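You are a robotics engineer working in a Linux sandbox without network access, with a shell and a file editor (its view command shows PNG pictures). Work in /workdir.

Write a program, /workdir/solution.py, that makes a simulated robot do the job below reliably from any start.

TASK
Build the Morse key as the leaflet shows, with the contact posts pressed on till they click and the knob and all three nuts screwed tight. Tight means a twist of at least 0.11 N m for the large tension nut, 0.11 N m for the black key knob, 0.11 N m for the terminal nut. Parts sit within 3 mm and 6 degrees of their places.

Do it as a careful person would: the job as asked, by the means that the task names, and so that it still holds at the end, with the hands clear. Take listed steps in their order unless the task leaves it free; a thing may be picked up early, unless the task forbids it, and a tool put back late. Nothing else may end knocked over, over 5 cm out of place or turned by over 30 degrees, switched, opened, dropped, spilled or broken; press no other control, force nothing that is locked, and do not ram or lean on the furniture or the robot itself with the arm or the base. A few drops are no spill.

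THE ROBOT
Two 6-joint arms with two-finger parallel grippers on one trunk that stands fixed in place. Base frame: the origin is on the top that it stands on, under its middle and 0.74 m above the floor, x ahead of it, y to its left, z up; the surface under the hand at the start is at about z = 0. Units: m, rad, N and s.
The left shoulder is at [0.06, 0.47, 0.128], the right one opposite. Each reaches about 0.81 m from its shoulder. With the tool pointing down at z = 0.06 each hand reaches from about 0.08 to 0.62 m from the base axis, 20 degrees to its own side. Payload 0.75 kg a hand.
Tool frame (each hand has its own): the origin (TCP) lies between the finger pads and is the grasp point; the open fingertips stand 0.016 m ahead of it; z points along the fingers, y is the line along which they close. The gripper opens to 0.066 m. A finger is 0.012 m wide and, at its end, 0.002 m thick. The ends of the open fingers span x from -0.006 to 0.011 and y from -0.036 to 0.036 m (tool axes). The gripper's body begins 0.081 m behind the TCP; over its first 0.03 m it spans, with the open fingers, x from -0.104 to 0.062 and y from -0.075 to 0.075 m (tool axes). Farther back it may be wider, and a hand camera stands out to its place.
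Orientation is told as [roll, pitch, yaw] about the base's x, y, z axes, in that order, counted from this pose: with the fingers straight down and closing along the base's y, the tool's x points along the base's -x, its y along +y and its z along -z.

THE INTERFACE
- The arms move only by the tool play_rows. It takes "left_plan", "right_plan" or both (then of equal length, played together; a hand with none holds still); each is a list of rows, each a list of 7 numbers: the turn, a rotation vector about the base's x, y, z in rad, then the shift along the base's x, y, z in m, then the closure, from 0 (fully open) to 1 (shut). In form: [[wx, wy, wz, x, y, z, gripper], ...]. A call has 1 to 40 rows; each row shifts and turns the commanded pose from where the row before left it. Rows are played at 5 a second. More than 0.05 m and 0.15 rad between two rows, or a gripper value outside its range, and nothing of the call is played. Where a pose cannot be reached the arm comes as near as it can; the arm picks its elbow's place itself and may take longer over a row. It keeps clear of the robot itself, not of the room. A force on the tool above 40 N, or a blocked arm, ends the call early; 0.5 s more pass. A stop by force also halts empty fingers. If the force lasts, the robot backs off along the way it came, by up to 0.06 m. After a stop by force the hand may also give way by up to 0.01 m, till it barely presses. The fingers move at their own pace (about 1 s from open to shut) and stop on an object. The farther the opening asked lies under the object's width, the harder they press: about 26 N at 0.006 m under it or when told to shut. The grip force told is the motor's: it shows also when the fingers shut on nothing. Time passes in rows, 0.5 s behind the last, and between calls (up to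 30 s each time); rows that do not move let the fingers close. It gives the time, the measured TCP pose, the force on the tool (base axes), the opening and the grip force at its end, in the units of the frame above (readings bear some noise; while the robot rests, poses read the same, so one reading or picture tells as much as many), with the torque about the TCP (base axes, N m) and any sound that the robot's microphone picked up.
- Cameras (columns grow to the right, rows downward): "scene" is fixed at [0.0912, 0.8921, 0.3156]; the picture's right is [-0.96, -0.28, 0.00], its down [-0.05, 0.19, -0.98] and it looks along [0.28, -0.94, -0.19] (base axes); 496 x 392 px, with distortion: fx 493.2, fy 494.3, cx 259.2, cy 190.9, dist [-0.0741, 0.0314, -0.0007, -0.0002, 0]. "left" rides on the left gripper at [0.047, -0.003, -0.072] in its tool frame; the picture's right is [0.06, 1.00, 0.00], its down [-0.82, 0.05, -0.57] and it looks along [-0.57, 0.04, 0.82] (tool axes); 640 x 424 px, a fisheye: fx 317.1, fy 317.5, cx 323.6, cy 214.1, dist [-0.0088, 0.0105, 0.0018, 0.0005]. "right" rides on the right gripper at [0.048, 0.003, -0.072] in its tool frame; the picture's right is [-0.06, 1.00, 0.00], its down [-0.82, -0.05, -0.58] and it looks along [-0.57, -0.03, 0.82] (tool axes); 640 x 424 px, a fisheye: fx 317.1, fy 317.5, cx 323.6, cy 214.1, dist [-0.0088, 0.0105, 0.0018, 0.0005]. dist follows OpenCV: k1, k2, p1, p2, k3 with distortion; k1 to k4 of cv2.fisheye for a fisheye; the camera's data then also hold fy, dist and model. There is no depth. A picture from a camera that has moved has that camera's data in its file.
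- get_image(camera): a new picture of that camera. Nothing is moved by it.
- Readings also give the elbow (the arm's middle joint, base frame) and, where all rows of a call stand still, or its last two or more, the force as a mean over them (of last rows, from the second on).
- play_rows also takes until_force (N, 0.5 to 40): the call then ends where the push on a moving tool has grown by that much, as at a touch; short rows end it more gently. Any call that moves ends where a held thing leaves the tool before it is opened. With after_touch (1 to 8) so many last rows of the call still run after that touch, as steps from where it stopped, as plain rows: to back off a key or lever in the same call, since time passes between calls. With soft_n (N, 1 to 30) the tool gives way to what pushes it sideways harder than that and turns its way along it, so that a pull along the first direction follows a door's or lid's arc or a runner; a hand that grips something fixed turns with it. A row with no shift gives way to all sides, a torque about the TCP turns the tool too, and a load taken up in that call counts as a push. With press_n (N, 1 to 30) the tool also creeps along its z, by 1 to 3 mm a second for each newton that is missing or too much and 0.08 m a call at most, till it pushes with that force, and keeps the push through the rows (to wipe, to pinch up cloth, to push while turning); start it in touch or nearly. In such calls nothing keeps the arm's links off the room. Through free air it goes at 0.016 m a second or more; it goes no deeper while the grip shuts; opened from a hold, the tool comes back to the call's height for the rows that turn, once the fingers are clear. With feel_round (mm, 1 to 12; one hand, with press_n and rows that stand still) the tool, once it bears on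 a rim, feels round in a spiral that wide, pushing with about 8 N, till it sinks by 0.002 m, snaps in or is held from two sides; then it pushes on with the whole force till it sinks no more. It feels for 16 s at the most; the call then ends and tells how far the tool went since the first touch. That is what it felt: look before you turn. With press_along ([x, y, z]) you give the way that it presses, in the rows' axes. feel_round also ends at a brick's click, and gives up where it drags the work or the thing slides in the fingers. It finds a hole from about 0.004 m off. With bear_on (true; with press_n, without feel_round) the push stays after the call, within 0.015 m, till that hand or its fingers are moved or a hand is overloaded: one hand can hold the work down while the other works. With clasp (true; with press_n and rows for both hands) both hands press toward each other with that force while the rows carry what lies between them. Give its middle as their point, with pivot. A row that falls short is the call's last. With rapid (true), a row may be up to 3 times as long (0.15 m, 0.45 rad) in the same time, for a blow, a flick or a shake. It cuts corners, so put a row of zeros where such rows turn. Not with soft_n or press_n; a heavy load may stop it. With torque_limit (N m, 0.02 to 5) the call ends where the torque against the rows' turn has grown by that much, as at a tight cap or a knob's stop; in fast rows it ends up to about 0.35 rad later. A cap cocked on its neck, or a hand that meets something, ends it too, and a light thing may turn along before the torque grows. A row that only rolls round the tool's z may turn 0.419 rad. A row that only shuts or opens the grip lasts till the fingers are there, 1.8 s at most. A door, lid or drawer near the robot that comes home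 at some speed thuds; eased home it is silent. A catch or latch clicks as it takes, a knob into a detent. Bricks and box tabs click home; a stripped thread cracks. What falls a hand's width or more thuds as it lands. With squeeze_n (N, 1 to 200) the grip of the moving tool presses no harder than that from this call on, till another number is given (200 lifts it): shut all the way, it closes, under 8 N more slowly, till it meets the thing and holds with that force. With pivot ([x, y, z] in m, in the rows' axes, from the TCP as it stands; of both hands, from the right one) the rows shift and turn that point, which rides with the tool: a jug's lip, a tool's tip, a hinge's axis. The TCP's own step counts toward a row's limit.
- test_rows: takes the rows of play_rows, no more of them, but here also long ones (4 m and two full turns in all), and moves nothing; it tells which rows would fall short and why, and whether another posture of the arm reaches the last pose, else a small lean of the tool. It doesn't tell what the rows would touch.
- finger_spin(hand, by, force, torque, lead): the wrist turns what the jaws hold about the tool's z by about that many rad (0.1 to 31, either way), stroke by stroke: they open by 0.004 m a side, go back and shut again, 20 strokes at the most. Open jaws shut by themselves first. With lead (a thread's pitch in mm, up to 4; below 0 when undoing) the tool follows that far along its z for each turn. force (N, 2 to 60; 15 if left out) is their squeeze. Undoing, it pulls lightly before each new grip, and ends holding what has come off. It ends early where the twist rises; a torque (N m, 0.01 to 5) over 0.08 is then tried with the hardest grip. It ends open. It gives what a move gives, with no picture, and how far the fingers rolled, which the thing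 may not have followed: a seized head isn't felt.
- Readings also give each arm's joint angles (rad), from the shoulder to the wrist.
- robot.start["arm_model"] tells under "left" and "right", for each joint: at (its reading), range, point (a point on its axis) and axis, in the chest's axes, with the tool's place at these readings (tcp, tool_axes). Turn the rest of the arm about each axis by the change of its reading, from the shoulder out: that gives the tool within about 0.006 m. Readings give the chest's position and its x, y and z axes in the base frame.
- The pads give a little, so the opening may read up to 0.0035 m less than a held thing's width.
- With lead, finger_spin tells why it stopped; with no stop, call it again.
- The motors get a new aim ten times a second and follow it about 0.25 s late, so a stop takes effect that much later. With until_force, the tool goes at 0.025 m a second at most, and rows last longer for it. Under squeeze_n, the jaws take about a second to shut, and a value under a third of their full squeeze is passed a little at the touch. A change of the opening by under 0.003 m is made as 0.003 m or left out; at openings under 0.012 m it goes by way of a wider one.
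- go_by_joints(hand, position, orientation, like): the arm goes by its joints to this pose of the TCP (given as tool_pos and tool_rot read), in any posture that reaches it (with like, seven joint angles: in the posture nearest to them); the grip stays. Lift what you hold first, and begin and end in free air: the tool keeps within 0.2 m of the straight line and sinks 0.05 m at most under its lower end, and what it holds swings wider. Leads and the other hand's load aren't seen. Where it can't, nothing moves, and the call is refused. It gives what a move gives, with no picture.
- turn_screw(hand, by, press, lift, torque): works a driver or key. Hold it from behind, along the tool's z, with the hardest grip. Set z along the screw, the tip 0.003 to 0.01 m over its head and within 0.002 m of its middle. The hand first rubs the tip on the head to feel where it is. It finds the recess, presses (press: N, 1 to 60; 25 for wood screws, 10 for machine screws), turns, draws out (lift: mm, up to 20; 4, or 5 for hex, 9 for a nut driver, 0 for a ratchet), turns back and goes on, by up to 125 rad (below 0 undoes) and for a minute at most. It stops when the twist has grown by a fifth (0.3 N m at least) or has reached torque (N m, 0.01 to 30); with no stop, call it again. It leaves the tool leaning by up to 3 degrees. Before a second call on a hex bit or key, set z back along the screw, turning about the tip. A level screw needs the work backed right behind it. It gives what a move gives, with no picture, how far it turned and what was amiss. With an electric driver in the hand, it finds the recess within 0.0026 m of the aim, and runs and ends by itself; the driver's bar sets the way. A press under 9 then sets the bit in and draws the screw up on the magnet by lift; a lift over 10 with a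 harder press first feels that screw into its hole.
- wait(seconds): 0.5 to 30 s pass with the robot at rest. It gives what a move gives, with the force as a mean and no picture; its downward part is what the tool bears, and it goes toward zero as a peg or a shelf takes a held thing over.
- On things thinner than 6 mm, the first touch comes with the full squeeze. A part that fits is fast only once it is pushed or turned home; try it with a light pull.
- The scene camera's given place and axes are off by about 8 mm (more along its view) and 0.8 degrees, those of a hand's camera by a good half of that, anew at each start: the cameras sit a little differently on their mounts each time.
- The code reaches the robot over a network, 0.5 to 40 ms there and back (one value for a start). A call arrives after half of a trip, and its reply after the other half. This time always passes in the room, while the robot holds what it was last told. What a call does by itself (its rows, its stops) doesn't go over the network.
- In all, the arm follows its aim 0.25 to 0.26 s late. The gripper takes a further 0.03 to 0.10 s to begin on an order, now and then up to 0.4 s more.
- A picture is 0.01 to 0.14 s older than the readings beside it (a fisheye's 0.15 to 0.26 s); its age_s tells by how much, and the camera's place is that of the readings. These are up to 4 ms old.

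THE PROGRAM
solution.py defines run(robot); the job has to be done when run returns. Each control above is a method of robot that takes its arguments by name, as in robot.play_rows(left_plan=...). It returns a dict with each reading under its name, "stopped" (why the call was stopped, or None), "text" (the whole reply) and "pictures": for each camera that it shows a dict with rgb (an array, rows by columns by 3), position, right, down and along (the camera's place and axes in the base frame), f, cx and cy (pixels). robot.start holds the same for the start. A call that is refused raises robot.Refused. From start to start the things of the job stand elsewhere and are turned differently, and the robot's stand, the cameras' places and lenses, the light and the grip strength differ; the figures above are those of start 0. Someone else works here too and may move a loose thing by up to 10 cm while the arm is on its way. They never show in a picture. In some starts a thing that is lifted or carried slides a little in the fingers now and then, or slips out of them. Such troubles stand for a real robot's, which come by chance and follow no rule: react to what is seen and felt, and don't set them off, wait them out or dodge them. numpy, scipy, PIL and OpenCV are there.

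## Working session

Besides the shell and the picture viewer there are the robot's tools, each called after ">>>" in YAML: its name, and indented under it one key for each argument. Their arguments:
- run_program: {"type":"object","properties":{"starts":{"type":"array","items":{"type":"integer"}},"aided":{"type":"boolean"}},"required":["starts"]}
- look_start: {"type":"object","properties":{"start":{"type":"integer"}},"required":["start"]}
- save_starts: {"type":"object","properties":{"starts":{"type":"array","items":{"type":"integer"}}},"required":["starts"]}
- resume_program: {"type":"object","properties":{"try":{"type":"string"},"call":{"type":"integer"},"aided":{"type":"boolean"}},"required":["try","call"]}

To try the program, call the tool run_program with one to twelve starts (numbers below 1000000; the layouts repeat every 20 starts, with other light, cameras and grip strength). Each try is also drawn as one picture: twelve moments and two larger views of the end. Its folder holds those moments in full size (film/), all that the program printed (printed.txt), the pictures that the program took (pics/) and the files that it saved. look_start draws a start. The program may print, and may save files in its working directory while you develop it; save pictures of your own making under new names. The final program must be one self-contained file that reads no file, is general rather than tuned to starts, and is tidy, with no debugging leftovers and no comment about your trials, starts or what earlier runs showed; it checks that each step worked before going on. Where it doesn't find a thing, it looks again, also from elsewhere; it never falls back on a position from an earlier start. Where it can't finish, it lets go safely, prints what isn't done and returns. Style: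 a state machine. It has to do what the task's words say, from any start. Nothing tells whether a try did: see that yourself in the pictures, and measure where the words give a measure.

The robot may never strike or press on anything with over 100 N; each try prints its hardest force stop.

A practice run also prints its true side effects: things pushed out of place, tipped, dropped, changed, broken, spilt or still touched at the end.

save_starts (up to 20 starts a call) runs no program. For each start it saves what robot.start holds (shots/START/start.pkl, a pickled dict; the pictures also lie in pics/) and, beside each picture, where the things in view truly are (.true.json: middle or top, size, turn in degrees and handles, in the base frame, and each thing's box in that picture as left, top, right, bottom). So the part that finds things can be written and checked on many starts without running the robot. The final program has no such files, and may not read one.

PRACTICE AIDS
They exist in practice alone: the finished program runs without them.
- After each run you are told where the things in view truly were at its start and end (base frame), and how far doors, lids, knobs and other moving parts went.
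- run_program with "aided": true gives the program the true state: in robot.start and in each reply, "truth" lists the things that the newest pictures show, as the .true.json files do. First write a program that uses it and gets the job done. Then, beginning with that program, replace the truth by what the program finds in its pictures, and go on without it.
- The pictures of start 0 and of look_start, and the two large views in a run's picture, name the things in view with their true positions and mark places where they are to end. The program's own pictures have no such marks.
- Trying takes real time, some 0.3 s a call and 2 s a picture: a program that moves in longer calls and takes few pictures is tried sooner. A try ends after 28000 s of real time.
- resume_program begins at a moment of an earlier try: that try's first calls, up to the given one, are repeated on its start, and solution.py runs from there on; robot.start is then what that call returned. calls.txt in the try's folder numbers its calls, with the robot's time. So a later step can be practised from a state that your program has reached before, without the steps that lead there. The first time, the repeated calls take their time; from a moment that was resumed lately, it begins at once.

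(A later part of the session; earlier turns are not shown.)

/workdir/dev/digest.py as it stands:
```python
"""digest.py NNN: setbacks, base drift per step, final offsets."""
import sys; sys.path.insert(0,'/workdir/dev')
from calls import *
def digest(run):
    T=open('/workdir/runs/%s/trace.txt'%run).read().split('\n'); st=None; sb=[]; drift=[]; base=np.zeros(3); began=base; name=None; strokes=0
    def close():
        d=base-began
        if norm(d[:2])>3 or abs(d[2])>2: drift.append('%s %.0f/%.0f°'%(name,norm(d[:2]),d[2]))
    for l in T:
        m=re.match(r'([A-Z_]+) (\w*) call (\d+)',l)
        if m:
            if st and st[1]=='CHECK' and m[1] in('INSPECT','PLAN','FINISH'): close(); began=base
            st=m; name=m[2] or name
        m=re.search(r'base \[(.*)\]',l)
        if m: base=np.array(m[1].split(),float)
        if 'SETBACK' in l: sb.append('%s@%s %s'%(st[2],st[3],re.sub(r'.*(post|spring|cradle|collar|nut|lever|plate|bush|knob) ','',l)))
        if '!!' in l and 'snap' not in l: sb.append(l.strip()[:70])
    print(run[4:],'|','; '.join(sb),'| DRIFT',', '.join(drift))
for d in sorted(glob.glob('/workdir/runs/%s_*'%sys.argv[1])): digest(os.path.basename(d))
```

```bash
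cd /workdir; cat src/h_parts.py; cat dev/harness.py
```

```text
# --------------------------------------------------------------------------
# Finding the loose parts
# --------------------------------------------------------------------------

# A tint is (log red/green, log blue/green), counted from the board's. Each colour spans a line between two tints.
PAINT_TINTS = [((-0.05, 0.095), (-0.08, 0.2)), ((0.0, -0.33), (0.2, -0.78)), ((0.55, 0.06), (1.1, 0.15)),
               ((-0.5, -0.17), (-0.95, -0.42)), ((0.29, -0.03), (0.36, -0.05))]
GROUND_TINTS = [((0, 0), (-0.27, 0.05)), ((0, 0), (0.18, -0.18)), ((-0.14, 0.135), (-0.17, 0.135))]
TINT_STEP = 0.01


def paint_table():
    """For each tint, how surely it is each paint (0 to 255)."""
    tints = (np.indices((256, 256)).transpose(1, 2, 0) - 128) * TINT_STEP
    distances = []
    for a, b in np.array(PAINT_TINTS + GROUND_TINTS):
        share = np.clip((tints - a) @ (b - a) / ((b - a) @ (b - a)), 0, 1)
        distances.append(np.linalg.norm(tints - a - share[..., None] * (b - a), axis=-1))
    own = distances[:len(PAINT_TINTS)]
    others = [np.min(distances[:k] + distances[k + 1:], 0) for k in range(len(own))]
    return np.stack([255 * np.clip(0.5 + (b - a) / (b + a), 0, 1) for a, b in zip(own, others)], -1).astype(np.uint8)


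PAINT_TABLE = paint_table()


def tones(rgb):
    """The tint and the log of the brightness."""
    logs = np.log(rgb + np.float32(6))
    return np.stack([logs[..., 0] - logs[..., 1], logs[..., 2] - logs[..., 1], logs.mean(-1)], -1)


def board_tone(view):
    x, y = np.meshgrid(np.linspace(-0.13, 0.13, 40), np.linspace(-0.28, 0.28, 80))
    pixels = view.project(np.stack([x, y, np.full(x.shape, BOARD_TOP)], -1)[(np.abs(x) > 0.1) | (np.abs(y) > 0.075)])
    pixels = pixels[view.shows(pixels)]
    return np.median(tones(view.sample(view.rgb, pixels)), 0) if len(pixels) > 60 else None


def covered(view, things, margin):
    """The pixels that these shapes cover, and so many more all round."""
    image = np.zeros_like(view.free)
    for shape, T in things:
        for solid in shape.solids:
            points = apply(inverse(view.camera) @ T, np.vstack([solid.edges[:, 0], solid.corners]))
            pixels = view.pixels(points[points[:, 2] > 0.2 * np.linalg.norm(points, axis=1)])
            if len(pixels) > 2:
                cv2.fillConvexPoly(image, cv2.convexHull(np.round(pixels).astype(np.int32)), 1)
    return cv2.dilate(image, np.ones((2 * margin + 1,) * 2, np.uint8)) > 0


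def sort_paints(view, white, known, base):
    """Give a view its paints, and the pixels that known things leave clear (on the black base, the bright ones)."""
    tone = tones(cv2.GaussianBlur(view.rgb.astype(np.float32), (0, 0), 0.8)) - white
    index = np.clip(np.round(tone[..., :2] / TINT_STEP) + 128, 0, 255).astype(int)
    view.white, view.paints = white, PAINT_TABLE[index[..., 0], index[..., 1]].transpose(2, 0, 1).copy()
    clear = (view.free > 0) & ~covered(view, known, 3)
    face = clear & covered(view, [(BASE_FACE, base)], 0)
    bright = tone[..., 2] > np.median(tone[face, 2]) + 0.35 if face.any() else face
    view.clear = np.uint8(clear & (~covered(view, [(BASE, base)], 2) | face & bright))


def find_leaflet(views):
    place = lambda x: [inverse(view.camera) @ flat_pose(x) for view in views]
    probe = lambda poses, span: [Probes(view, LEAFLET, local, span, greener_outside)
                                 for view, local in zip(views, poses)]
    found = adjust(probe, place, (BOARD_HALF[0] + 0.035, 0, 0), np.array([0.015, 0.05, 2 * DEG]), (70, 30, 10, 4))[0]
    return flat_pose(found - X * 1.5 * MM)


def find_blobs(views, terrain, searched):
    """The patches of each paint at the places that are to be searched, as points two millimetres apart."""
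    x, y = np.meshgrid(np.arange(-0.27, 0.24, 2 * MM), np.arange(-0.45, 0.45, 2 * MM), indexing="ij")
    points = np.stack([x, y, 0 * x], -1)
    points[..., 2] = np.minimum(terrain.under(points), BASE_TOP) + 7 * MM
    votes, total = np.zeros((len(PAINT_TINTS),) + x.shape), np.full(x.shape, 0.33 ** -4)
    for view in views:
        pixels = view.project(points)
        weight = view.sample(view.clear, pixels) / np.square(np.square(points - view.camera[:3, 3]).sum(-1))
        votes += [weight * view.sample(paint, pixels) / 255 for paint in view.paints]
        total += weight
    for paint, share in enumerate(votes / total * searched(points)):
        labels, _ = ndimage.label(ndimage.gaussian_filter(share, 0.7) > 0.36)
        for label in np.flatnonzero(np.bincount(labels.ravel())[1:] >= 8) + 1:
            yield paint, points[labels == label]


def nearest_views(views, centre, reach):
    """The two to four views that show a spot best."""
    around = centre + reach * np.array([0 * X, X, -X, Y, -Y])
    shown = [np.mean(2 * v.sample(v.clear, v.project(around)) + v.shows(v.project(around))) for v in views]
    worth = [share ** 2 / norm(centre - view.camera[:3, 3]) for share, view in zip(shown, views)]
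    ranked = zip(np.argsort(worth)[::-1], (0, 0.02, 0.62, 0.62))
    return [views[k] for k, least in ranked if worth[k] >= least * max(worth)]


def hollowness(view, T):
    """How much darker than its rim the end of a post shows in the middle, if that end faces the camera."""
    if unit(T[:3, 3] - view.camera[:3, 3]) @ T[:3, 2] < 0.3:
        return 0.0
    rings = np.array([apply(T, circle(radius * MM, 0 * Z, count=16)) for radius in (0.8, 1.8, 2.6, 5.2)])
    light = tones(view.sample(view.rgb, view.project(rings)))[..., 2]
    return np.percentile(light[-1], 30) - np.sort(light[:-1], None)[:10].mean()


WALL, TOP, HOLE = 1, 2, 3


class Patch:
    """A part's paint round a spot as several views show it, laid flat on a level."""

    def __init__(self, views, kind, centre):
        half = 0.016 + 1.15 * max(kind.radius, kind.height)
        self.views, self.centre, self.cell = views, centre, max(0.6 * MM, half / 85)
        self.middle, self.most = round(half / self.cell), round(0.009 / self.cell)
        offsets = (np.indices((2 * self.middle + 1,) * 2)[::-1].transpose(1, 2, 0) - self.middle) * self.cell
        pixels = [view.project(centre + np.dstack([offsets, 0 * offsets[..., 0]])) for view in views]
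        self.clear = np.array([view.sample(view.clear, p) for view, p in zip(views, pixels)], np.float32)
        self.paint = self.clear * np.float32([view.sample(view.paints[kind.paint], p) / 255
                                              for view, p in zip(views, pixels)])
        self.tones = np.array([tones(view.sample(view.rgb, p)) - view.white for view, p in zip(views, pixels)])

    def draw(self, shape, poses):
        """For each view, what shows where: holes, faces that mirror the sky, and walls that may mirror the ground."""
        images = np.zeros(self.paint.shape, np.uint8)
        for view, T, image in zip(self.views, poses, images):
            eye, own_eye = view.camera[:3, 3], apply(inverse(T), view.camera[:3, 3])

            def fill(points, value):
                rays = apply(T, points) - eye
                cast = eye + rays * (self.centre[2] - eye[2]) / rays[:, 2:]
                cast = (cast - self.centre)[:, :2] / self.cell + self.middle
                cv2.fillConvexPoly(image, cv2.convexHull(np.round(cast * 8).astype(np.int32)), value, cv2.LINE_4, 3)

            for solid in sorted(shape.solids, key=lambda s: -norm(s.corners.mean(0) - own_eye)):
                fill(solid.corners, WALL)
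                sight = unit(own_eye - solid.spots)
                facing = (sight * solid.normals).sum(1, keepdims=True)
                skyward = np.flatnonzero((facing[:, 0] > 0) & ((2 * facing * solid.normals - sight) @ T[2, :3] > 0.1))
                if len(skyward):
                    fill(np.vstack([solid.faces[k] for k in skyward]), TOP)
            for mouth in shape.rims:
                if unit(own_eye - mouth[0, 0]) @ mouth[0, 2] > 0.35:
                    fill(mouth[:, 0], HOLE)
        return images

    def best_shift(self, shape, T):
        """How much paint and little else a shape can cover when shifted, and its pose then."""
        most = self.most
        images = self.draw(shape, [T] * len(self.views))[:, most:-most, most:-most]
        weights = np.float32([[0, 0], [1, 0.25], [1, 1], [1, 0]])
        gain = sum(cv2.matchTemplate(np.dstack([paint, paint - clear]), weights[image], cv2.TM_CCORR)
                   for paint, clear, image in zip(self.paint, self.clear, images))
        row, column = np.unravel_index(gain.argmax(), gain.shape)
        return gain.max(), shifted(T, np.array([column - most, row - most, 0]) * self.cell)

    def widened(self, masks, by):
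        wide = 2 * round(by / self.cell) + 1
        return ndimage.maximum_filter(masks, (1, wide, wide))

    def agreement(self, kind, poses):
        """How well a part's outlines, holes and tone agree with the pictures (about 1 at best)."""
        images = self.draw(kind.shape, poses)
        inside, holes = images > 0, (images == HOLE) & (self.clear > 0)
        lacking = ((self.clear - self.paint) * np.array([0, 0.25, 0.35 if kind is SPRING else 1, 0])[images]).sum()
        score = (self.paint * inside).sum() / ((self.paint * self.widened(inside, 5 * MM)).sum() + lacking + 30)
        mouths = self.widened(holes, 2 * MM) & inside & ~holes & (self.clear > 0)
        for light, hole, mouth in zip(self.tones[..., 2], holes, mouths):
            if min(hole.sum(), mouth.sum()) > 3:
                darker = np.median(light[mouth]) - np.percentile(light[hole], 35)
                score += np.clip(darker - 0.2, -0.3, 0.3) * 0.5 / len(images)
        tops = (images == TOP) & (self.paint > 0.5)
        if kind.tone and tops.any():
            off_tone = (np.median(self.tones[tops], 0)[1:] - kind.tone) / (0.03, 0.3)
            score -= 0.02 * np.minimum(np.square(off_tone), 9).sum()
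        return score


def resting_poses(kind, centre, direction, levels):
    """The ways in which a part may lie about here, each with whether it then rests on one level alone."""
    if kind is LEVER:
        turns = [(about(2, direction + end + d * DEG) @ about(0, roll * DEG), roll == 0)
                 for end in (0, math.pi) for d in (-4, 0, 4) for roll in (0, -30, 30)]
    else:
        tilts = {tilt: 16 if kind.round else 24 for tilt in kind.rests}
        if len(levels) > 1:
            tilts.update({tilt: 12 for tilt in (25, 55, 125, 155) if tilt < max(kind.rests)})
        turns = [(about(2, math.tau * k / count) @ about(1, tilt * DEG), tilt in kind.rests)
                 for tilt, count in tilts.items() for k in range(1 if kind.round and tilt % 180 == 0 else count)]
    underside = kind.shape.solids[0].corners if kind is LEVER else kind.shape.corners
    for (R, flat), level in itertools.product(turns, levels):
        yield pose(np.r_[(centre - R @ kind.middle)[:2], level - (underside @ R[2]).min()], R), flat


def fit_part(views, kind, T, spread, spans=(7, 3), screens=(), start=np.zeros(6)):
    """Fit a part to the edges, expected at T and first tried a step from there.

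    Each view may be a little off, most in depth.
    Returns the part's pose, its pose for each view, and the edges' support.
    """
    centred, back = T @ pose(kind.middle), pose(-kind.middle)
    eyes = inverse(np.array([view.camera for view in views]))
    sights = [centred[:3, 3] - view.camera[:3, 3] for view in views]
    frames = np.array([norm(sight) * turn_onto(Z, unit(sight)) for sight in sights])
    sideways = 0.004 if len(views) > 1 else 1e-5
    each = lambda x: shifted(moved(centred, x[:6]) @ back, (frames @ x[6:].reshape(-1, 3, 1))[..., 0])
    hiding = [[(shape, eye @ place) for shape, place in screens] for eye in eyes]
    probe = lambda poses, span: [Probes(view, kind.shape, local, span, screens=own)
                                 for view, local, own in zip(views, poses, hiding)]
    spread = np.r_[spread, [sideways, sideways, 0.012] * len(views)]
    first = np.r_[start, np.zeros(3 * len(views))]
    step, _, support = adjust(probe, lambda x: eyes @ each(x), first, spread, spans, 0 * first)
    support = np.concatenate(support)
    return moved(centred, step[:6]) @ back, each(step), support.sum() / (len(support) + 3)


LEVELS = (0.0, BOARD_TOP, 0.018, BASE_TOP)
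FLAT = np.array([0.2 * DEG, 0.2 * DEG, 8 * DEG, 2.5 * MM, 2.5 * MM, 0.15 * MM])
LEANING = np.r_[[8 * DEG] * 3, [2.5 * MM] * 3]
NEARLY = np.array([0.3 * DEG, 0.3 * DEG, 4 * DEG, 2.5 * MM, 2.5 * MM, 0.3 * MM])


def recognise(views, kind, centre, direction, terrain):
    """The best pose of a part of this kind at a spot, with its score."""
    reach = max(kind.radius, kind.height / 2) + 0.006
    if kind is LEVER:
        heights = terrain.under(centre + np.outer(np.linspace(-reach, reach, 40), heading(direction)))
        heights = heights[heights >= heights[17:23].min()]
    else:
        heights = terrain.under(centre + np.vstack([circle(share * reach, np.zeros(3)) for share in (0.3, 0.6, 1)]))
    levels = [level for level in LEVELS if np.abs(heights - level).min() < 0.6 * MM] or [BOARD_TOP]
    patch = Patch(nearest_views(views, centre, 0.7 * kind.radius), kind, centre)
    trials = []
    for T, flat in resting_poses(kind, centre, direction, levels):
        gain, T = patch.best_shift(kind.shape, T)
        trials.append((gain - 2 * abs(gain) * terrain.unrest(kind, T) - 0.1 * abs(gain) * (not flat), T, flat))
    trials.sort(key=lambda trial: -trial[0])

    def fits_from(T, flat):
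        for spread, penalty in [(FLAT, 0)] * flat + [(LEANING, 0.07)] * (len(levels) > 1 or not flat):
            found, poses, support = fit_part(patch.views, kind, T, spread, (12, 6, 3) if kind is LEVER else (8, 5, 3))
            score = patch.agreement(kind, poses) + 0.5 * (support - 0.6) - penalty - terrain.unrest(kind, found)
            yield score, found, spread is FLAT

    fits, tried = [(-1.0, trials[0][1], False)], []
    for gain, T, flat in trials:
        if len(tried) < 9 and gain >= 0.55 * trials[0][0] and not any(alike(kind, T, other) for other in tried):
            tried.append(T)
            fits += fits_from(T, flat)
    if kind is not POST:
        return max(fits, key=lambda fit: fit[0])[:2]
    _, T, flat = max(fits, key=lambda fit: fit[0])
    ends = [max(fits_from(start, flat), key=lambda fit: fit[0]) for start in (T, T @ kind.end_for_end)]
    hollow = lambda T: np.clip(max(hollowness(view, T) for view in patch.views), 0, 1)
    return max(ends, key=lambda fit: fit[0] + 0.2 * hollow(fit[1]))[:2]


def confirm(view, kind, T):
    """The score and pose of a part that is expected close to pose T."""
    patch = Patch([view], kind, apply(T, kind.middle))
    options = []
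    for start in (T, patch.best_shift(kind.shape, T)[1]):
        found, poses, support = fit_part([view], kind, start, NEARLY, (12, 6, 3))
        options.append((patch.agreement(kind, poses) + 0.5 * (support - 0.6), found))
    score, found = max(options, key=lambda option: option[0])
    if kind is POST:
        other_way = fit_part([view], kind, found @ kind.end_for_end, NEARLY, (12, 6, 3))[0]
        score *= hollowness(view, other_way) < 0.55
    return score, found


def alike(kind, A, B):
    cosine = A[:3, 2] @ B[:3, 2]
    same_way = max(cosine, -cosine * kind.two_way) > 0.88 and (kind.round or A[:3, 0] @ B[:3, 0] > 0.88)
    return same_way and abs(apply(A, kind.middle)[2] - apply(B, kind.middle)[2]) < 0.005
"""Runs the real state machine with a trace, a call log and checkpoints."""
import sys,os,re,time,pickle,traceback,shutil,glob
os.environ.setdefault('OPENBLAS_NUM_THREADS','1')
import lib
from lib import *
cv2.setNumThreads(1)
U=np.r_[[1/DEG]*3,[1000]*3]
def f(x,n=1): return '['+' '.join('%.*f'%(n,v) for v in np.ravel(x))+']'
def short(k): return {'large tension nut':'tnut','red collar':'red','green collar':'green'}.get(k.name,k.name.split()[-1])
def lie(k,T): return '%s t%.0f d%.0f'%(f(apply(T,Z*k.height/2)*1e3),angle_between(T[:3,2],Z)/DEG,math.degrees(math.atan2(*(T[1::-1,2] if k.round else T[1::-1,0]))))
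def describe(m):
    if m.hand is None: return 'NONE'
    G=m.part@m.hold; D=m.goal@m.hold; ln=lambda T:math.degrees(math.atan2(-T[2,0],-T[2,2]))
    return '%s%s %.1f(%d,%d>%d%s)'%(m.hand.side[0].upper(),['fit','stand','lay'][m.purpose],m.cost,math.degrees(math.asin(G[2,1])),ln(G),ln(D),('n' if m.gap==NARROW else '')+('E' if abs(m.hold[2,1])>.7 else ''))+('' if m.purpose==FIT else '@%d,%d'%tuple(m.goal[:2,3]*1e3))
KINDS=[POST,SPRING,CRADLE,RED,GREEN,NUT,LEVER,PLATE,BUSH,KNOB,TENSION_NUT]
CONST={k:v for k,v in vars(lib).items() if isinstance(v,(Kind,Shape))}; CONST.update({'step%d'%k:s for k,s in enumerate(STEPS)})
class Saver(pickle.Pickler):
    def persistent_id(s,o):
        if isinstance(o,Terrain): return 'terrain'
        if isinstance(o,Tap): return 'robot'
        if isinstance(o,(Kind,Shape,Step)): return next((k for k,v in CONST.items() if v is o),None)
class OldMove:
    def __new__(c,*a): return Move(*(a if len(a)==8 else a[:4]+(None,)+a[4:]))
class Loader(pickle.Unpickler):
    def find_class(s,m,n): return OldMove if n=='Move' else super().find_class(m,n)
def restore(fn,robot=None):
    class L(Loader):
        def persistent_load(s,k): return robot if k=='robot' else CONST.get(k)
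    job,extra=L(open(fn,'rb')).load(); job.bench.furnish(); reorder(extra['order']); return job,extra
ALL=list(STEPS)
def reorder(order): STEPS[:]=[ALL[k] for k in (order or [])+[k for k in range(13) if k not in (order or [])]]
class Tap:
    def __init__(s,robot):
        s._r=robot; s.start=robot.start; s.Refused=robot.Refused; s.count=0; s.file=open('log.pkl','wb'); s.out=open('trace.txt','w'); s.clock=0; s.kit=None; s.truth=[]; s.job=None
        s._add('start',{},robot.start,0)
    def say(s,*a): print(*a,file=s.out,flush=True)
    def _add(s,name,kw,r,dt):
        q=dict(r,pictures={c:{a:b for a,b in p.items() if a!='rgb'} for c,p in r['pictures'].items()})
        pickle.dump(dict(name=name,kw=kw,r=q,dt=dt,n=s.count),s.file); s.file.flush(); s.clock=r.get('clock',s.clock); s.last=r
        for t in r.get('truth',[]):
            if 'board' in t['name'] and s.kit is None: s.kit=np.array([*t['centre'][:2],0])
        if r['pictures']: s.truth=r.get('truth',[])
        odd=[l for l in r['text'].split('\n') if l and not re.match(r'(clock|left_|right_|chest|left joints|right joints|taken|stops so far|head pan)',l)]
        if odd and name!='start': s.say('   !!%d'%s.count,' | '.join(odd)[:300])
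    def true(s,k,p):
        c=[t for t in s.truth if t['name']==k.name]
        if not c or s.kit is None: return 'true ?'
        t=min(c,key=lambda t:norm(np.array(t['centre'])-s.kit-p)); return 'true %s t%d y%d'%(f((np.array(t['centre'])-s.kit)*1e3,0),t['tilt'],t['yaw'])
    def __getattr__(s,name):
        g=getattr(s._r,name)
        def call(**kw):
            t=time.time(); s.count+=1; r=g(**kw); s._add(name,kw,r,time.time()-t); return r
        return call
def hook(owner,name,after,before=None):
    g=getattr(owner,name)
    def h(*a,**k):
        b=before(*a,**k) if before else None; r=g(*a,**k); after(r,b,*a,**k); return r
    setattr(owner,name,h)
def instrument(R):
    say=R.say
    def reg(r,b,v,*a):
        if R.job.state not in(State.SURVEY,) or not r: say('   #%d reg'%R.count,r,f(step_between(b[0],v.camera)*U),'base',f(v.hand.calibration.numbers[3:6]*(1e3,1e3,1/DEG)))
    hook(lib,'register',reg,lambda v,*a:(v.hand.calibration.tool(v.hand,v.q)@v.hand.mount,))
    hook(lib,'confirm',lambda r,b,v,k,T:say('   confirm %.2f'%r[0],lie(k,r[1]),'by',f((r[1]-T)[:3,3]*1e3),R.true(k,T[:3,3])))
    hook(Hand,'fit_held',lambda r,b,h,v,k,T:say('   held %.2f'%r[0],f(step_between(T@pose(k.middle),r[1]@pose(k.middle))*U),'gap %.1f'%(h.gap*1e3),lie(k,h.tool@r[1]),R.true(k,h.tool[:3,3])))
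    hook(Hand,'settle',lambda r,b,h,G,p,**k:say('   settle',R.count-b,f(step_between(G@pose(p),h.tool@pose(p))*U)),lambda *a,**k:R.count)
    hook(Hand,'lower',lambda r,b,h,G,*a,**k:say('   lower',R.count-b,f(step_between(G,h.tool)*U),'F',R.last.get(h.side+'_ft_force'),'click' if h.clicked else ''),lambda *a,**k:R.count)
    hook(Hand,'grip',lambda r,b,h,g:g==0 and say('   grip %.1f'%(h.gap*1e3),R.last[h.side+'_grasp_force']))
    def rolled(r,b,h,by):
        if h.closure==1: say('   roll %.2f tw %.2f gap %.1f'%(by,h.twist,h.gap*1e3),f((h.tool[:3,3]-b)*1e3),'at %.2f lag %.0f'%((R.job.turned+by)/6.283,h.slack[5]*1e3))
    hook(Hand,'roll',rolled,lambda h,by:h.tool[:3,3])
    hook(Hand,'push',lambda r,b,h,*s:say('    push' if len(s)==1 else '    stir',f(s[-1]*1e3,0),f((h.tool[:3,3]-b)*1e3),'F',R.last.get(h.side+'_ft_force')),lambda h,*s:h.tool[:3,3])
    hook(Planner,'plan',lambda r,*a:say('   plan',describe(r))); hook(Planner,'plan_on',lambda r,*a:say('   plan_on',describe(r)))
    hook(lib,'travel',lambda r,b,h,G,*a:r or say('   travel short',h.side,f(step_between(G,h.tool)*U)))
    def fits(s): return ' '.join('%s %.2f'%(short(k),v[0]) for k,v in sorted(s.fits.items(),key=lambda kv:-kv[1][0]))
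    hook(Bench,'review',lambda r,b,B,s,*a:say('   review',r,fits(s),lie(s.kind,s.pose),R.true(s.kind,s.centre)))
    hook(Bench,'take_stock',lambda r,b,B,*a:say('   stock',len(B.clutter),'; '.join('%s %.2f %s'%(short(s.kind),s.fits[s.kind][0],f(s.centre[:2]*1e3,0)) for s in B.spots)))
    def fitted(r,b,V,k,T,spread,*a):
        if spread is ON_THREAD: say('   fit %s %.2f'%(short(k),r[2]),f(step_between(T,r[0])*U),R.true(k,T[:3,3]))
    hook(Job,'sight',lambda r,b,j,a:say('   sight %.2f'%r[0],f(step_between(j.on_pin(),r[1])*U),lie(j.kind,r[1]),R.true(j.kind,r[1][:3,3])))
    hook(Bench,'follow_lever',lambda r,b,B,*a:say('   lever',f(step_between(LEVER_STEP.place,B.lever_play@LEVER_STEP.place)*U),R.true(LEVER,0*Z)))
    hook(lib,'fit_part',fitted)
    def oops(j,e):
        say('   !!EXC',traceback.format_exc()[-900:]); print('EXC',repr(e))
        if isinstance(e,(NameError,TypeError,AttributeError)): open('/workdir/tmp/halt','w')
    hook(Job,'mishap',lambda *a:None,oops)
def main(robot,order=None,stop=99,minutes=110,resume=None,until=None):
    R=Tap(robot); t0=time.time(); os.makedirs('ck',exist_ok=True); shutil.copytree('/workdir/src','src',dirs_exist_ok=True)
    if resume:
        job,extra=restore(resume,R); R.kit,R.count,order=extra['kit'],extra['count'],extra['order']
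    reorder(order)
    if not resume: job=Job(R)
    R.job=job; instrument(R); why='end'
    try:
        while job.state is not State.END:
            if job.done>=stop or time.time()-t0>60*minutes or os.path.exists('/workdir/tmp/halt') or (until and until(job)): why='halt'; break
            if not job.overviews: Saver(open('ck/%04d_%s.pkl'%(R.count,job.state.name),'wb')).dump((job,dict(kit=R.kit,count=R.count,order=order)))
            if job.state is not State.CHOOSE: R.say('%s %s call %d sim %.0f real %.0f cpu %.0f'%(job.state.name,short(job.kind) if job.done<13 else '',R.count,R.clock,time.time()-t0,time.process_time()))
            n=job.setbacks; job.advance()
            if job.setbacks>n: R.say('   SETBACK',job.trouble)
    except Exception as e:
        why=traceback.format_exc()[-900:]
        if isinstance(e,(NameError,TypeError,AttributeError)): open('/workdir/tmp/halt','w')
    import resource
    line='%s done %d %s sim %.0f real %.0f cpu %.0f mem %d'%(why,job.done,job.state.name,R.clock,time.time()-t0,time.process_time(),resource.getrusage(0).ru_maxrss/1024); R.say(line); print(line)
def number(): return int(os.getcwd().split('start')[-1])
```

```bash
cd /workdir; python dev/digest.py 024 2>&1 | cut -c1-260 | head -80; cat dev/seg.sh; cat dev/ed.py; cat dev/inserts.py; cat dev/joints.py
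```

```text
start33 | nut@479 was not seen on its pin; nut@512 was not where it had been seen; nut@519 was not where it had been seen; tnut@800 did not go onto its pin | DRIFT nut 4/-2°, nut 3/2°, tnut 5/3°, knob 5/3°
start34 | !!462 stopped in row 5 (right hand): the held thing left the tool; the; nut@452 jammed | DRIFT nut 4/-3°, nut 9/-4°
start35 | post@77 did not click; !!101 stopped in row 3 (right hand): the held thing left the tool; the; post@101 slipped from the fingers; post@183 did not click; cradle@247 was not where it had been seen; cradle@254 was not found; nut@608 slid in the fingers
start36 |  | DRIFT knob 3/1°
start37 | post@97 did not click; plate@690 was not found; bush@692 was not found; bush@742 was not found; bush@746 was not found; bush@771 was not found; bush@821 was not found; bush@825 was not found; bush@850 was not found; bush@904 was not found; bush@908 w
start38 | post@89 did not click; post@108 was not found; post@201 did not click; post@227 did not click; nut@503 could not be gripped for screwing; nut@601 could not be gripped for screwing; knob@1279 could not be made tight | DRIFT nut 3/-2°
start39 | post@100 did not click; !!122 stopped in row 1 (right hand): the force on the tool passed its ; post@124 did not click; !!254 right hand out of reach, approached as far as the arm can: row 3; red@264 slid in the fingers; red@284 slid in the fingers; 
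start40 | spring@138 could not be gripped; spring@147 was not found; tnut@755 was not seen on its pin; tnut@789 could not be gripped; tnut@811 slid in the fingers; knob@1093 was not seen on its pin; !!1134 stopped in row 2 (right hand): the force on the tool p
start46 | post@89 could not be gripped | DRIFT knob 5/4°
start47 | post@126 did not click; nut@498 could not be made tight; !!562 stopped in row 1 (left hand): the held thing left the tool; the ; nut@552 could not be gripped for tightening | DRIFT nut 7/4°, nut 4/2°, tnut 4/0°
start48 | post@144 did not click; post@173 did not click; post@198 did not click; post@227 did not click; spring@245 was not found | DRIFT nut 5/-4°, knob 4/2°
start50 | post@94 did not click; post@108 was not found; post@211 did not click; post@234 did not click; post@258 did not click; post@288 did not click; post@312 did not click | DRIFT nut 8/4°, nut 5/3°
#!/bin/bash
# seg.sh run from to : condensed trace between two call numbers
awk -v a=$2 -v b=$3 '/^[A-Z_]+ .* call /{for(i=1;i<=NF;i++) if($i=="call") n=$(i+1)+0} n>=a && n<=b {print}' /workdir/runs/$1/trace.txt | grep -v " reg True" | sed 's/ sim [0-9]* real.*//; s/(the readings.*//; s/-0\.0/0/g; s/ 0\.0/ 0/g; s/\[0\.0/[0/g; s/^ *//' | cut -c1-170 | awk '/^[A-Z_]+ .* call /{printf "\n%s:", $0; next} {printf " %s;", $0}'; echo
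def sub(fn,a,b,n=1):
    fn=fn if '/' in fn else __import__('glob').glob('/workdir/src/%s_*.py'%fn)[0]
    s=open(fn).read(); assert s.count(a)>=1,(fn,a); open(fn,'w').write(s.replace(a,b) if n==0 else s.replace(a,b,n))
def between(fn,a,b,new):
    """replace from the start of a up to (not including) b"""
    fn=fn if '/' in fn else __import__('glob').glob('/workdir/src/%s_*.py'%fn)[0]
    s=open(fn).read(); i=s.index(a); j=s.index(b,i+1) if b else len(s); open(fn,'w').write(s[:i]+new+s[j:])
"""inserts.py NNN: each INSERT's settle, first lower, posture and the true error."""
import sys; sys.path.insert(0,'/workdir/dev')
from calls import *
vec=lambda s:np.array(s.split(),float)
def cases(run):
    T=open('/workdir/runs/%s/trace.txt'%run).read(); L=log(run)
    for m in re.finditer(r'^INSERT (\w+) call (\d+).*\n((?:   .*\n)*)',T,re.M):
        body=m[3]; a=int(m[2]); st=re.findall(r'settle (\d+) \[(.*?)\]',body); lo=re.findall(r'lower (\d+) \[(.*?)\]',body)
        if len(st)<2 or not lo: continue
        n=int(re.search(r'#(\d+) reg',body)[1]); h=re.search(r'held (\S+) .*gap \S+ \[(.*?)\]',body); base=vec(re.search(r'base \[(.*?)\]',body)[1])
        side=list(L[n]['r']['pictures'])[0]; tr=L[n]['r']['truth']; r=L[n-1]['r']
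        B=[t for t in tr if t['name']=='morse key base']; kind=[k for k in KINDS if short(k)==m[1]][0]
        err=np.full(3,np.nan); tool=Rotation.from_euler('xyz',r[side+'_tool_rot']).as_matrix()@TOOL_DOWN
        P=[t for t in tr if t['name']==kind.name]
        if B and P:
            B=B[0]; Tb=flat_pose((*B['centre'][:2],(B['yaw']+90)*DEG)); mine=apply(inverse(flat_pose(base*(MM,MM,DEG))),vec(h[2])*MM)
            err=min((apply(inverse(Tb),t['centre'])-mine for t in P),key=norm)*1e3
        yield dict(run=run,kind=m[1],call=a,side=side,ok='did not go' not in body,tries=int(st[1][0]),settle=vec(st[1][1])[3:],lower=vec(lo[0][1])[3:],err=err,tool=tool,elbow=r[side+'_joint angles'][3],support=float(h[1]))
if __name__=='__main__':
    C=[c for d in sorted(glob.glob('/workdir/runs/%s_*'%sys.argv[1])) for c in cases(os.path.basename(d))]
    pickle.dump(C,open('/workdir/tmp/inserts.pkl','wb'))
    for c in C:
        if not c['ok'] or len(sys.argv)>2: print(c['run'][9:],c['kind'],c['call'],c['side'][0],'ok' if c['ok'] else 'NO','el %.2f'%c['elbow'],'set',c['tries'],f(c['settle']),'low',f(c['lower']),'err',f(c['err']))
"""joints.py run a b: reconstructs the commanded joints from the rows, from the run's start."""
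import sys; sys.path.insert(0,'/workdir/dev')
from calls import *
def commands(run):
    L=log(run); job,_=ck(run,10**6); H={h.side:h for h in job.hands}; C={}
    for h in H.values(): h.read(L[0]['r']); C[h.side]=h.arm.forward(h.q+h.arm.sag(h.q))[0]
    for n,e in L.items():
        if e['name']!='play_rows': continue
        (k,rows),=e['kw'].items(); h=H[k[:-5]]; before=h.q.copy(); h.read(e['r'])
        for r in rows: C[h.side]=moved(C[h.side],np.array(r[:6]))
        if e['r'].get('stopped'): C[h.side]=h.arm.forward(h.q)[0]
        yield n,h,before,h.arm.backward(C[h.side]),e
if __name__=='__main__':
    for n,h,b,aim,e in commands(sys.argv[1]):
        if int(sys.argv[2])<=n<=int(sys.argv[3]): print(n,h.side[0],'q',f(h.q,2),'dq',f((h.q-b)*1e3,0),'slack',f((aim-h.q-h.arm.sag(h.q))*1e3,0),'play',f(h.arm.play(h.q)[1:3]*1e3,0))
```

```bash
cd /workdir; grep -n -A14 'EXC' runs/024_start40/trace.txt | cut -c1-200 | head -70
```

```text
880:   !!EXC ~~~~~~~~~~~~~~~~~~~~~~^^
881-  File "/workdir/src/l_job.py", line 213, in inspect
882-    if not self.bench.review(spot, views, set(self.wanted()), max(LEAST_SCORE, SURE_SCORE - 0.03 * self.setbacks)):
883-           ~~~~~~~~~~~~~~~~~^^^^^^^^^^^^^^^^^^^^^^^^^^^^^^^^^^^^^^^^^^^^^^^^^^^^^^^^^^^^^^^^^^^^^^^^^^^^^^^^^^^^^^
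884-  File "/workdir/dev/harness.py", line 57, in h
885-    b=before(*a,**k) if before else None; r=g(*a,**k); after(r,b,*a,**k); return r
886-                                                       ~~~~~^^^^^^^^^^^^
887-  File "/workdir/dev/harness.py", line 76, in <lambda>
888-    hook(Bench,'review',lambda r,b,B,s,*a:say('   review',r,fits(s),lie(s.kind,s.pose),R.true(s.kind,s.centre)))
889-                                                                               ^^^^^^
890-  File "/workdir/src/k_bench.py", line 18, in pose
891-    return self.fits[self.kind][1]
892-           ~~~~~~~~~^^^^^^^^^^^
893-KeyError: None
894-
--
898:   !!EXC Traceback (most recent call last):
899-  File "/workdir/src/l_job.py", line 41, in advance
900-    self.state = getattr(self, self.state.name.lower())()
901-                 ~~~~~~~~~~~~~~~~~~~~~~~~~~~~~~~~~~~~~~^^
902-  File "/workdir/src/l_job.py", line 174, in survey
903-    terrain, views = self.bench.terrain(), list(self.overviews)
904-                     ~~~~~~~~~~~~~~~~~~^^
905-  File "/workdir/src/k_bench.py", line 75, in terrain
906-    return Terrain(key + [(spot.kind.shape, spot.pose) for spot in self.spots if spot is not without], self.room)
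907-                           ^^^^^^^^^^^^^^^
908-AttributeError: 'NoneType' object has no attribute 'shape'
909-
910-   SETBACK the black key knob was held up by an error: 'NoneType' object has no attribute 'shape'
911-halt done 12 RECOVER sim 1860 real 3867 cpu 92 mem 211
```

```bash
cd /workdir; dev/seg.sh 024_start50 180 345 | cut -c1-1100; python dev/joints.py 024_start50 195 232
```

```text
CHECK post call 211: sight 0.75 [0.1 -1.4 -0.1 0.5 -0.3 -0.1] [49.8 -1.3 38.3] t1 d-178 true [51 0 39] t0 y-49; SETBACK the contact post did not click;
PRESS post call 213: settle 0 [-0.3 -0.3 0 -0.2 -0.3 1.2]; lower 1 [0.3 0.1 0 0.4 -0.7 0.8] F [-19.0, 22.4, -1.1] ; push [-0 -0 -3] [0.2 -0.2 -0.1] F [-7.5, 7.1, 6.0]; push [-0 -0 -3] [1.0 -0.9 -0.9] F [8.1, -11.6, 15.3]; push [-0 -0 -3] [0.1 -0.1 -0.2] F [10.1, -14.5, 19.7]; push [-0 -0 -3] [-0.1 0 0] F [10.7, -15.0, 20.9]; push [-0 -0 -3] [0 0 -0.1] F [9.4, -13.1, 22.3]; push [-0 -0 -3] [0 -0.1 0] F [7.9, -11.8, 23.1]; push [-0 -0 -3] [0 0 -0.1] F [6.1, -8.1, 24.8]; push [3 0 0] [0 -0.1 -0.1] F [-11.3, 10.9, 19.5]; push [-1 3 0] [0 0.1 0] F [6.2, -11.3, 24.7]; push [-3 0 0] [-0.1 0.1 0] F [8.3, -13.6, 23.6]; push [-2 -3 0] [-0.2 0.1 0] F [-9.8, 12.1, 16.1]; push [1 -3 0] [-0.1 -0.3 0.2] F [-15.6, 20.9, 15.3]; push [3 -0 0] [2.0 -2.4 -0.3] F [-16.3, 21.3, 14.0]; push [1 3 0] [0.2 0 -0.2] F [1.4, -3.8, 20.0]; push [-3 0 0] [0 0.1 -0.1] F [10.7, -14.5, 22.9];
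CHECK post call 234: sight 0.74 [-0.4 0.1 0.2 -0.4 -0.3 0.3] [51.4 -1.8 38.7] t0 d77 true [50 0 39] t0 y-44; SETBACK the contact post did not click;
PRESS post call 236: settle 1 [0.3 0 0 0.1 0.3 -0.6]; lower 1 [0 -0.3 0.1 0.1 0.4 1.1] F [20.4, -26.3, 1.8] ; push [-0 -0 -3] [0.4 -0.3 -0.2] F [16.2, -20.2, 0.5]; push [-0 -0 -3] [0.4 -0.7 -0.1] F [18.3, -24.6, 3.9]; push [-0 -0 -3] [0 0.3 -0.2] F [16.9, -23.1, 5.4]; push [-0 -0 -3] [0 -0.1 -0.2] F [15.3, -21.5, 7.8]; push [-0 -0 -3] [0.4 -0.4 0.1] F [10.5, -14.4, 6.3]; push [-0 -0 -3] [0.3 -0.6 -0.4] F [14.6, -19.4, 10.4]; push [-0 -0 -3] [0 0 -0.1] F [12.6, -18.5, 11.8]; push [3 0 0] [0.3 0.1 0.4] F [-13.6, 13.8, 1.3]; push [-1 3 0] [0.2 0 -0.2] F [11.3, -17.8, 9.7]; push [-3 0 0] [-1.1 1.2 -0.4] F [14.0, -19.3, 11.4]; push [-2 -3 0] [-0.2 -0.1 0.1] F [2.8, -4.5, 4.7]; push [1 -3 0] [0.7 -0.6 1.2] F [-17.2, 22.0, -4.8]; push [3 -0 0] [1.3 -1.4 0.4] F [-17.6, 22.4, -2.3]; push [1 3 0] [1.1 0.6 -0.1] F [3.5, -4.7, 4.9]; push [-3 0 0] [0.4 0.6 -1.4] F [16.8, -20.4, 9.4];
CHECK post call 258: sight 0.81 [0 0.1 0.1 -0.1 0.1 0.3] [51.8 -0.2 38.7] t0 d-13 true [51 0 39] t0 y-42; SETBACK the contact post did not click;
PRESS post call 260: settle 7 [-0.2 -0.6 -0.1 1.0 -0.8 4.1]; lower 1 [-0.3 -0.2 -0.1 -0.2 -0.1 -0.2] F [14.2, -20.0, 14.2] ; push [-0 -0 -3] [-0.1 -0.3 -0.1] F [-4.9, 4.0, 9.3]; push [-0 -0 -3] [0.1 0.5 0.1] F [-3.1, 3.7, 11.8]; push [-0 -0 -3] [0.3 -0.7 0] F [4.4, -7.1, 15.3]; push [-0 -0 -3] [0.4 -0.5 -0.5] F [9.6, -13.7, 21.4]; push [-0 -0 -3] [0 0 -0.1] F [8.6, -12.4, 22.5]; push [-0 -0 -3] [-0.1 0 0] F [7.3, -9.6, 25.0]; push [-0 -0 -3] [0 0 -0.1] F [8.0, -11.3, 26.9]; push [3 0 0] [0 0 0.1] F [-22.0, 24.0, 15.9]; push [-1 3 0] [0 0 -0.1] F [6.5, -11.9, 27.4]; push [-3 0 0] [-0.1 0.1 0.1] F [11.0, -13.9, 26.2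]; push [-2 -3 0] [0 0 -0.1] F [5.7, -6.5, 24.4]; push [1 -3 0] [0.1 -0.1 0.1] F [-18.1, 23.1, 15.7]; push [3 -0 0] [0.2 -0.2 -0.1] F [-22.0, 27.8, 16.9]; push [1 3 0] [0 -0.1 0.1] F [-3.5, 2.3, 24.6]; push [-3 0 0] [0 0 -0.1] F [7.3, -11.3, 26.7];
CHECK post call 288: sight 0.70 [-0.4 0 0 -0.2 0.1 0.3] [52.1 -0.1 38.7] t0 d86 true [51 0 39] t0 y-41; SETBACK the contact post did not click;
PRESS post call 290: settle 1 [0.1 -0.2 0.1 -0.3 0.3 -1.0]; lower 1 [-0.2 -0.2 0.1 -0.2 -0.8 4.2] F [4.8, -6.7, 5.7] ; push [-0 -0 -3] [-0.2 0.3 -3.7] F [7.5, -10.4, 6.4]; push [-0 -0 -3] [0.3 -0.9 -0.9] F [15.2, -20.7, 12.4]; push [-0 -0 -3] [0 -0.3 -0.2] F [15.4, -20.2, 14.6]; push [-0 -0 -3] [0.3 -0.3 -0.1] F [11.8, -17.1, 15.9]; push [-0 -0 -3] [0 0 -0.1] F [11.6, -15.6, 18.8]; push [-0 -0 -3] [0 -0.1 -0.1] F [9.3, -13.9, 19.8]; push [-0 -0 -3] [0.1 0 0] F [9.0, -12.9, 22.7]; push [3 0 0] [-0.1 0.2 0.1] F [-18.7, 20.0, 10.5]; push [-1 3 0] [0.1 -0.1 -0.1] F [8.4, -15.0, 21.6]; push [-3 0 0] [-0.3 0.1 -0.1] F [7.9, -10.2, 18.4]; push [-2 -3 0] [-0.3 0 0.1] F [-11.5, 14.6, 10.6]; push [1 -3 0] [0.4 -0.2 0.1] F [-16.7, 22.5, 10.1]; push [3 -0 0] [0.2 -0.2 0] F [-20.1, 23.3, 11.8]; push [1 3 0] [0.1 -0.1 0] F [-17.4, 18.9, 11.7]; push [-3 0 0] [0.1 -0.2 -0.1] F [8.0, -12.0, 22.6];
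CHECK post call 312: sight 0.67 [-0.5 -0.7 0 0.1 0 0.4] [51.1 -1.4 38.8] t1 d147 true [51 0 39] t0 y-39; SETBACK the contact post did not click;
PRESS post call 315: settle 3 [-0.1 -0.2 -0.1 0 0.2 0.2]; lower 1 [-0.2 0.1 0.2 -1.2 -0.1 -0.1] F [8.1, -10.6, 10.3] ; push [-0 -0 -3] [0.2 -0.5 0] F [12.3, -16.0, 14.3]; !!325 heard: snap; push [-0 -0 -3] [-0.1 0.2 -1.0] F [12.6, -16.0, 16.5];
CHECK post call 327: sight 0.89 [-0.2 1.1 0 -0.4 0 0.3] [49.7 0.1 38.6] t1 d10 true [51 0 38] t0 y-39;
INSPECT spring call 329: review True spring 1.06 [-117.9 117.4 20.0] t0 d-145 true [-117 118 20] t0 y-53;
PLAN spring call 333: plan Lfit 1.0(0,0>0);
PICK spring call 333: confirm 0.99 [-117.8 117.8 19.9] t0 d177 by [0.2 0.3 -0.1] true [-117 118 20] t0 y-53; settle 2 [0.4 0.1 0 0.4 -0.3 0.6]; grip 10.9 24.7;
CARRY spring call 340: held 0.60 [-1.1 0.6 0 -0.5 0.1 1.0] gap 10.9 [-11.7 -0.3 98.6] t1 d-165 true [-12 0 99] t0 y-83;
INSERT spring call 342: settle 0 [0 -0.2 -0.1 0.1 0.1 0.3]; held 0.56 [0.1 0.4 0 -0.3 0 0.7] gap 10.9 [-13.3 0.1 87.6] t0 d-105 true [-13 0 88] t1 y-82; settle 0 [0.3 -0.1 -0.2 0.3 0.2 -0.2]; lower 1 [0.1 0.1 0.1 0.7 0.8 -1.7] F [15.6, -22.6, 1.6] ; lower 1 [-0.1 0 0.1 -0.6 -0.5 0.7] F [2.0, -3.3, 5.3] ;
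195 l q [-0.91 0.81 0.89 0.05 1.36 2.74] dq [-1 -7 13 1 -13 -1] slack [-3 -9 -5 -1 23 -3] play [22 8]
196 l q [-0.91 0.81 0.90 0.05 1.35 2.74] dq [-0 -3 7 2 -6 -1] slack [-3 -5 -8 -3 23 -2] play [22 8]
197 l q [-0.91 0.80 0.90 0.05 1.35 2.74] dq [0 -1 4 0 -5 -2] slack [-3 -2 -6 -3 20 -1] play [22 8]
198 l q [-0.91 0.80 0.91 0.05 1.34 2.74] dq [-0 -2 4 1 -4 1] slack [-3 2 -4 -4 16 -2] play [22 8]
199 l q [-0.91 0.80 0.92 0.05 1.34 2.74] dq [0 -4 9 -0 -8 -0] slack [-3 8 -7 -4 16 -2] play [22 8]
200 l q [-0.91 0.80 0.92 0.05 1.33 2.74] dq [-0 -3 5 1 -4 -0] slack [-3 13 -5 -4 12 -2] play [22 8]
201 l q [-0.91 0.80 0.92 0.05 1.33 2.74] dq [0 -1 -1 0 1 0] slack [2 22 -22 -5 18 3] play [22 8]
202 l q [-0.91 0.79 0.93 0.05 1.33 2.74] dq [0 -2 5 -1 -6 0] slack [2 10 -0 -4 13 3] play [22 8]
203 l q [-0.91 0.79 0.94 0.05 1.32 2.74] dq [-0 -6 12 0 -11 -0] slack [-2 7 5 -4 17 -2] play [22 8]
204 l q [-0.91 0.79 0.94 0.05 1.31 2.73] dq [-0 -0 1 1 -1 -4] slack [-7 13 -6 -4 22 -2] play [22 8]
205 l q [-0.91 0.79 0.93 0.05 1.32 2.73] dq [-0 2 -6 1 7 0] slack [-7 25 -27 -5 28 -3] play [22 8]
206 l q [-0.91 0.80 0.92 0.05 1.33 2.73] dq [-1 7 -14 1 14 -0] slack [-3 27 -30 -7 22 2] play [22 8]
207 l q [-0.91 0.80 0.92 0.05 1.33 2.74] dq [1 1 -1 -1 1 4] slack [2 21 -19 -6 16 3] play [22 8]
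208 l q [-0.91 0.80 0.92 0.05 1.33 2.74] dq [0 -0 4 -0 -6 -0] slack [-2 12 -6 -6 14 -2] play [22 8]
209 l q [-0.91 0.80 0.92 0.05 1.33 2.74] dq [0 -1 0 -0 0 0] slack [0 1 -16 -2 13 2] play [22 8]
210 l q [-0.91 0.80 0.92 0.05 1.33 2.74] dq [0 -0 1 -1 -1 0] slack [0 2 -17 -1 14 2] play [22 8]
211 l q [-0.91 0.78 0.86 0.05 1.40 2.75] dq [-0 -16 -66 -0 74 8] slack [1 -17 -18 -4 17 0] play [22 8]
212 l q [-0.71 0.72 0.96 -0.39 1.37 2.51] dq [195 -58 106 -434 -34 -235] slack [3 -24 4 -7 9 -6] play [21 8]
214 l q [-0.90 0.84 0.74 0.02 1.54 2.00] dq [-190 116 -224 402 168 -511] slack [-1 26 -16 -3 14 -6] play [22 8]
216 l q [-0.90 0.84 0.77 0.02 1.49 2.00] dq [0 4 35 1 -45 -0] slack [6 35 -20 -7 21 3] play [22 8]
217 l q [-0.90 0.86 0.75 0.02 1.50 2.00] dq [0 21 -22 0 13 1] slack [6 24 1 -9 1 3] play [22 8]
218 l q [-0.90 0.86 0.75 0.02 1.50 2.00] dq [0 0 -0 -1 -1 0] slack [5 25 9 -8 -6 2] play [22 8]
219 l q [-0.90 0.86 0.75 0.02 1.50 2.00] dq [0 1 0 -0 -7 0] slack [5 24 18 -8 -8 2] play [22 8]
220 l q [-0.90 0.86 0.76 0.02 1.49 2.00] dq [-0 -2 5 1 -5 -0] slack [5 27 21 -9 -12 2] play [22 8]
221 l q [-0.90 0.85 0.77 0.02 1.48 2.00] dq [0 -9 16 -1 -15 0] slack [5 36 14 -8 -7 2] play [22 8]
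222 l q [-0.90 0.85 0.78 0.02 1.47 2.00] dq [-0 -3 7 0 -6 -0] slack [5 40 15 -8 -10 2] play [22 8]
223 l q [-0.90 0.85 0.78 0.02 1.47 2.00] dq [0 -2 4 -1 -4 0] slack [5 44 19 -7 -15 2] play [22 8]
224 l q [-0.90 0.84 0.79 0.02 1.46 2.00] dq [-0 -3 7 1 -6 -0] slack [5 48 20 -8 -17 2] play [22 8]
225 l q [-0.90 0.85 0.79 0.02 1.46 2.00] dq [-0 0 0 -0 -1 -0] slack [9 59 -2 -8 -7 6] play [22 8]
226 l q [-0.90 0.84 0.80 0.02 1.45 2.00] dq [0 -6 11 -0 -10 1] slack [10 48 19 -7 -11 6] play [22 8]
227 l q [-0.90 0.83 0.82 0.02 1.43 2.00] dq [-0 -9 16 1 -14 -1] slack [6 46 23 -8 -6 3] play [22 8]
228 l q [-0.90 0.83 0.82 0.02 1.43 2.00] dq [0 -1 1 -1 -0 -2] slack [1 52 10 -7 -1 0] play [22 8]
229 l q [-0.90 0.84 0.80 0.02 1.45 1.99] dq [-1 9 -18 0 16 -3] slack [1 61 -5 -7 -1 3] play [22 8]
230 l q [-0.90 0.85 0.78 0.02 1.45 2.00] dq [0 11 -19 -0 2 1] slack [5 61 -7 -7 7 6] play [22 8]
231 l q [-0.90 0.85 0.78 0.01 1.45 2.00] dq [1 1 -2 -1 1 3] slack [9 54 7 -6 0 8] play [22 8]
232 l q [-0.90 0.84 0.79 0.01 1.44 2.00] dq [1 -6 12 -2 -11 1] slack [4 49 16 -5 2 3] play [22 8]
```

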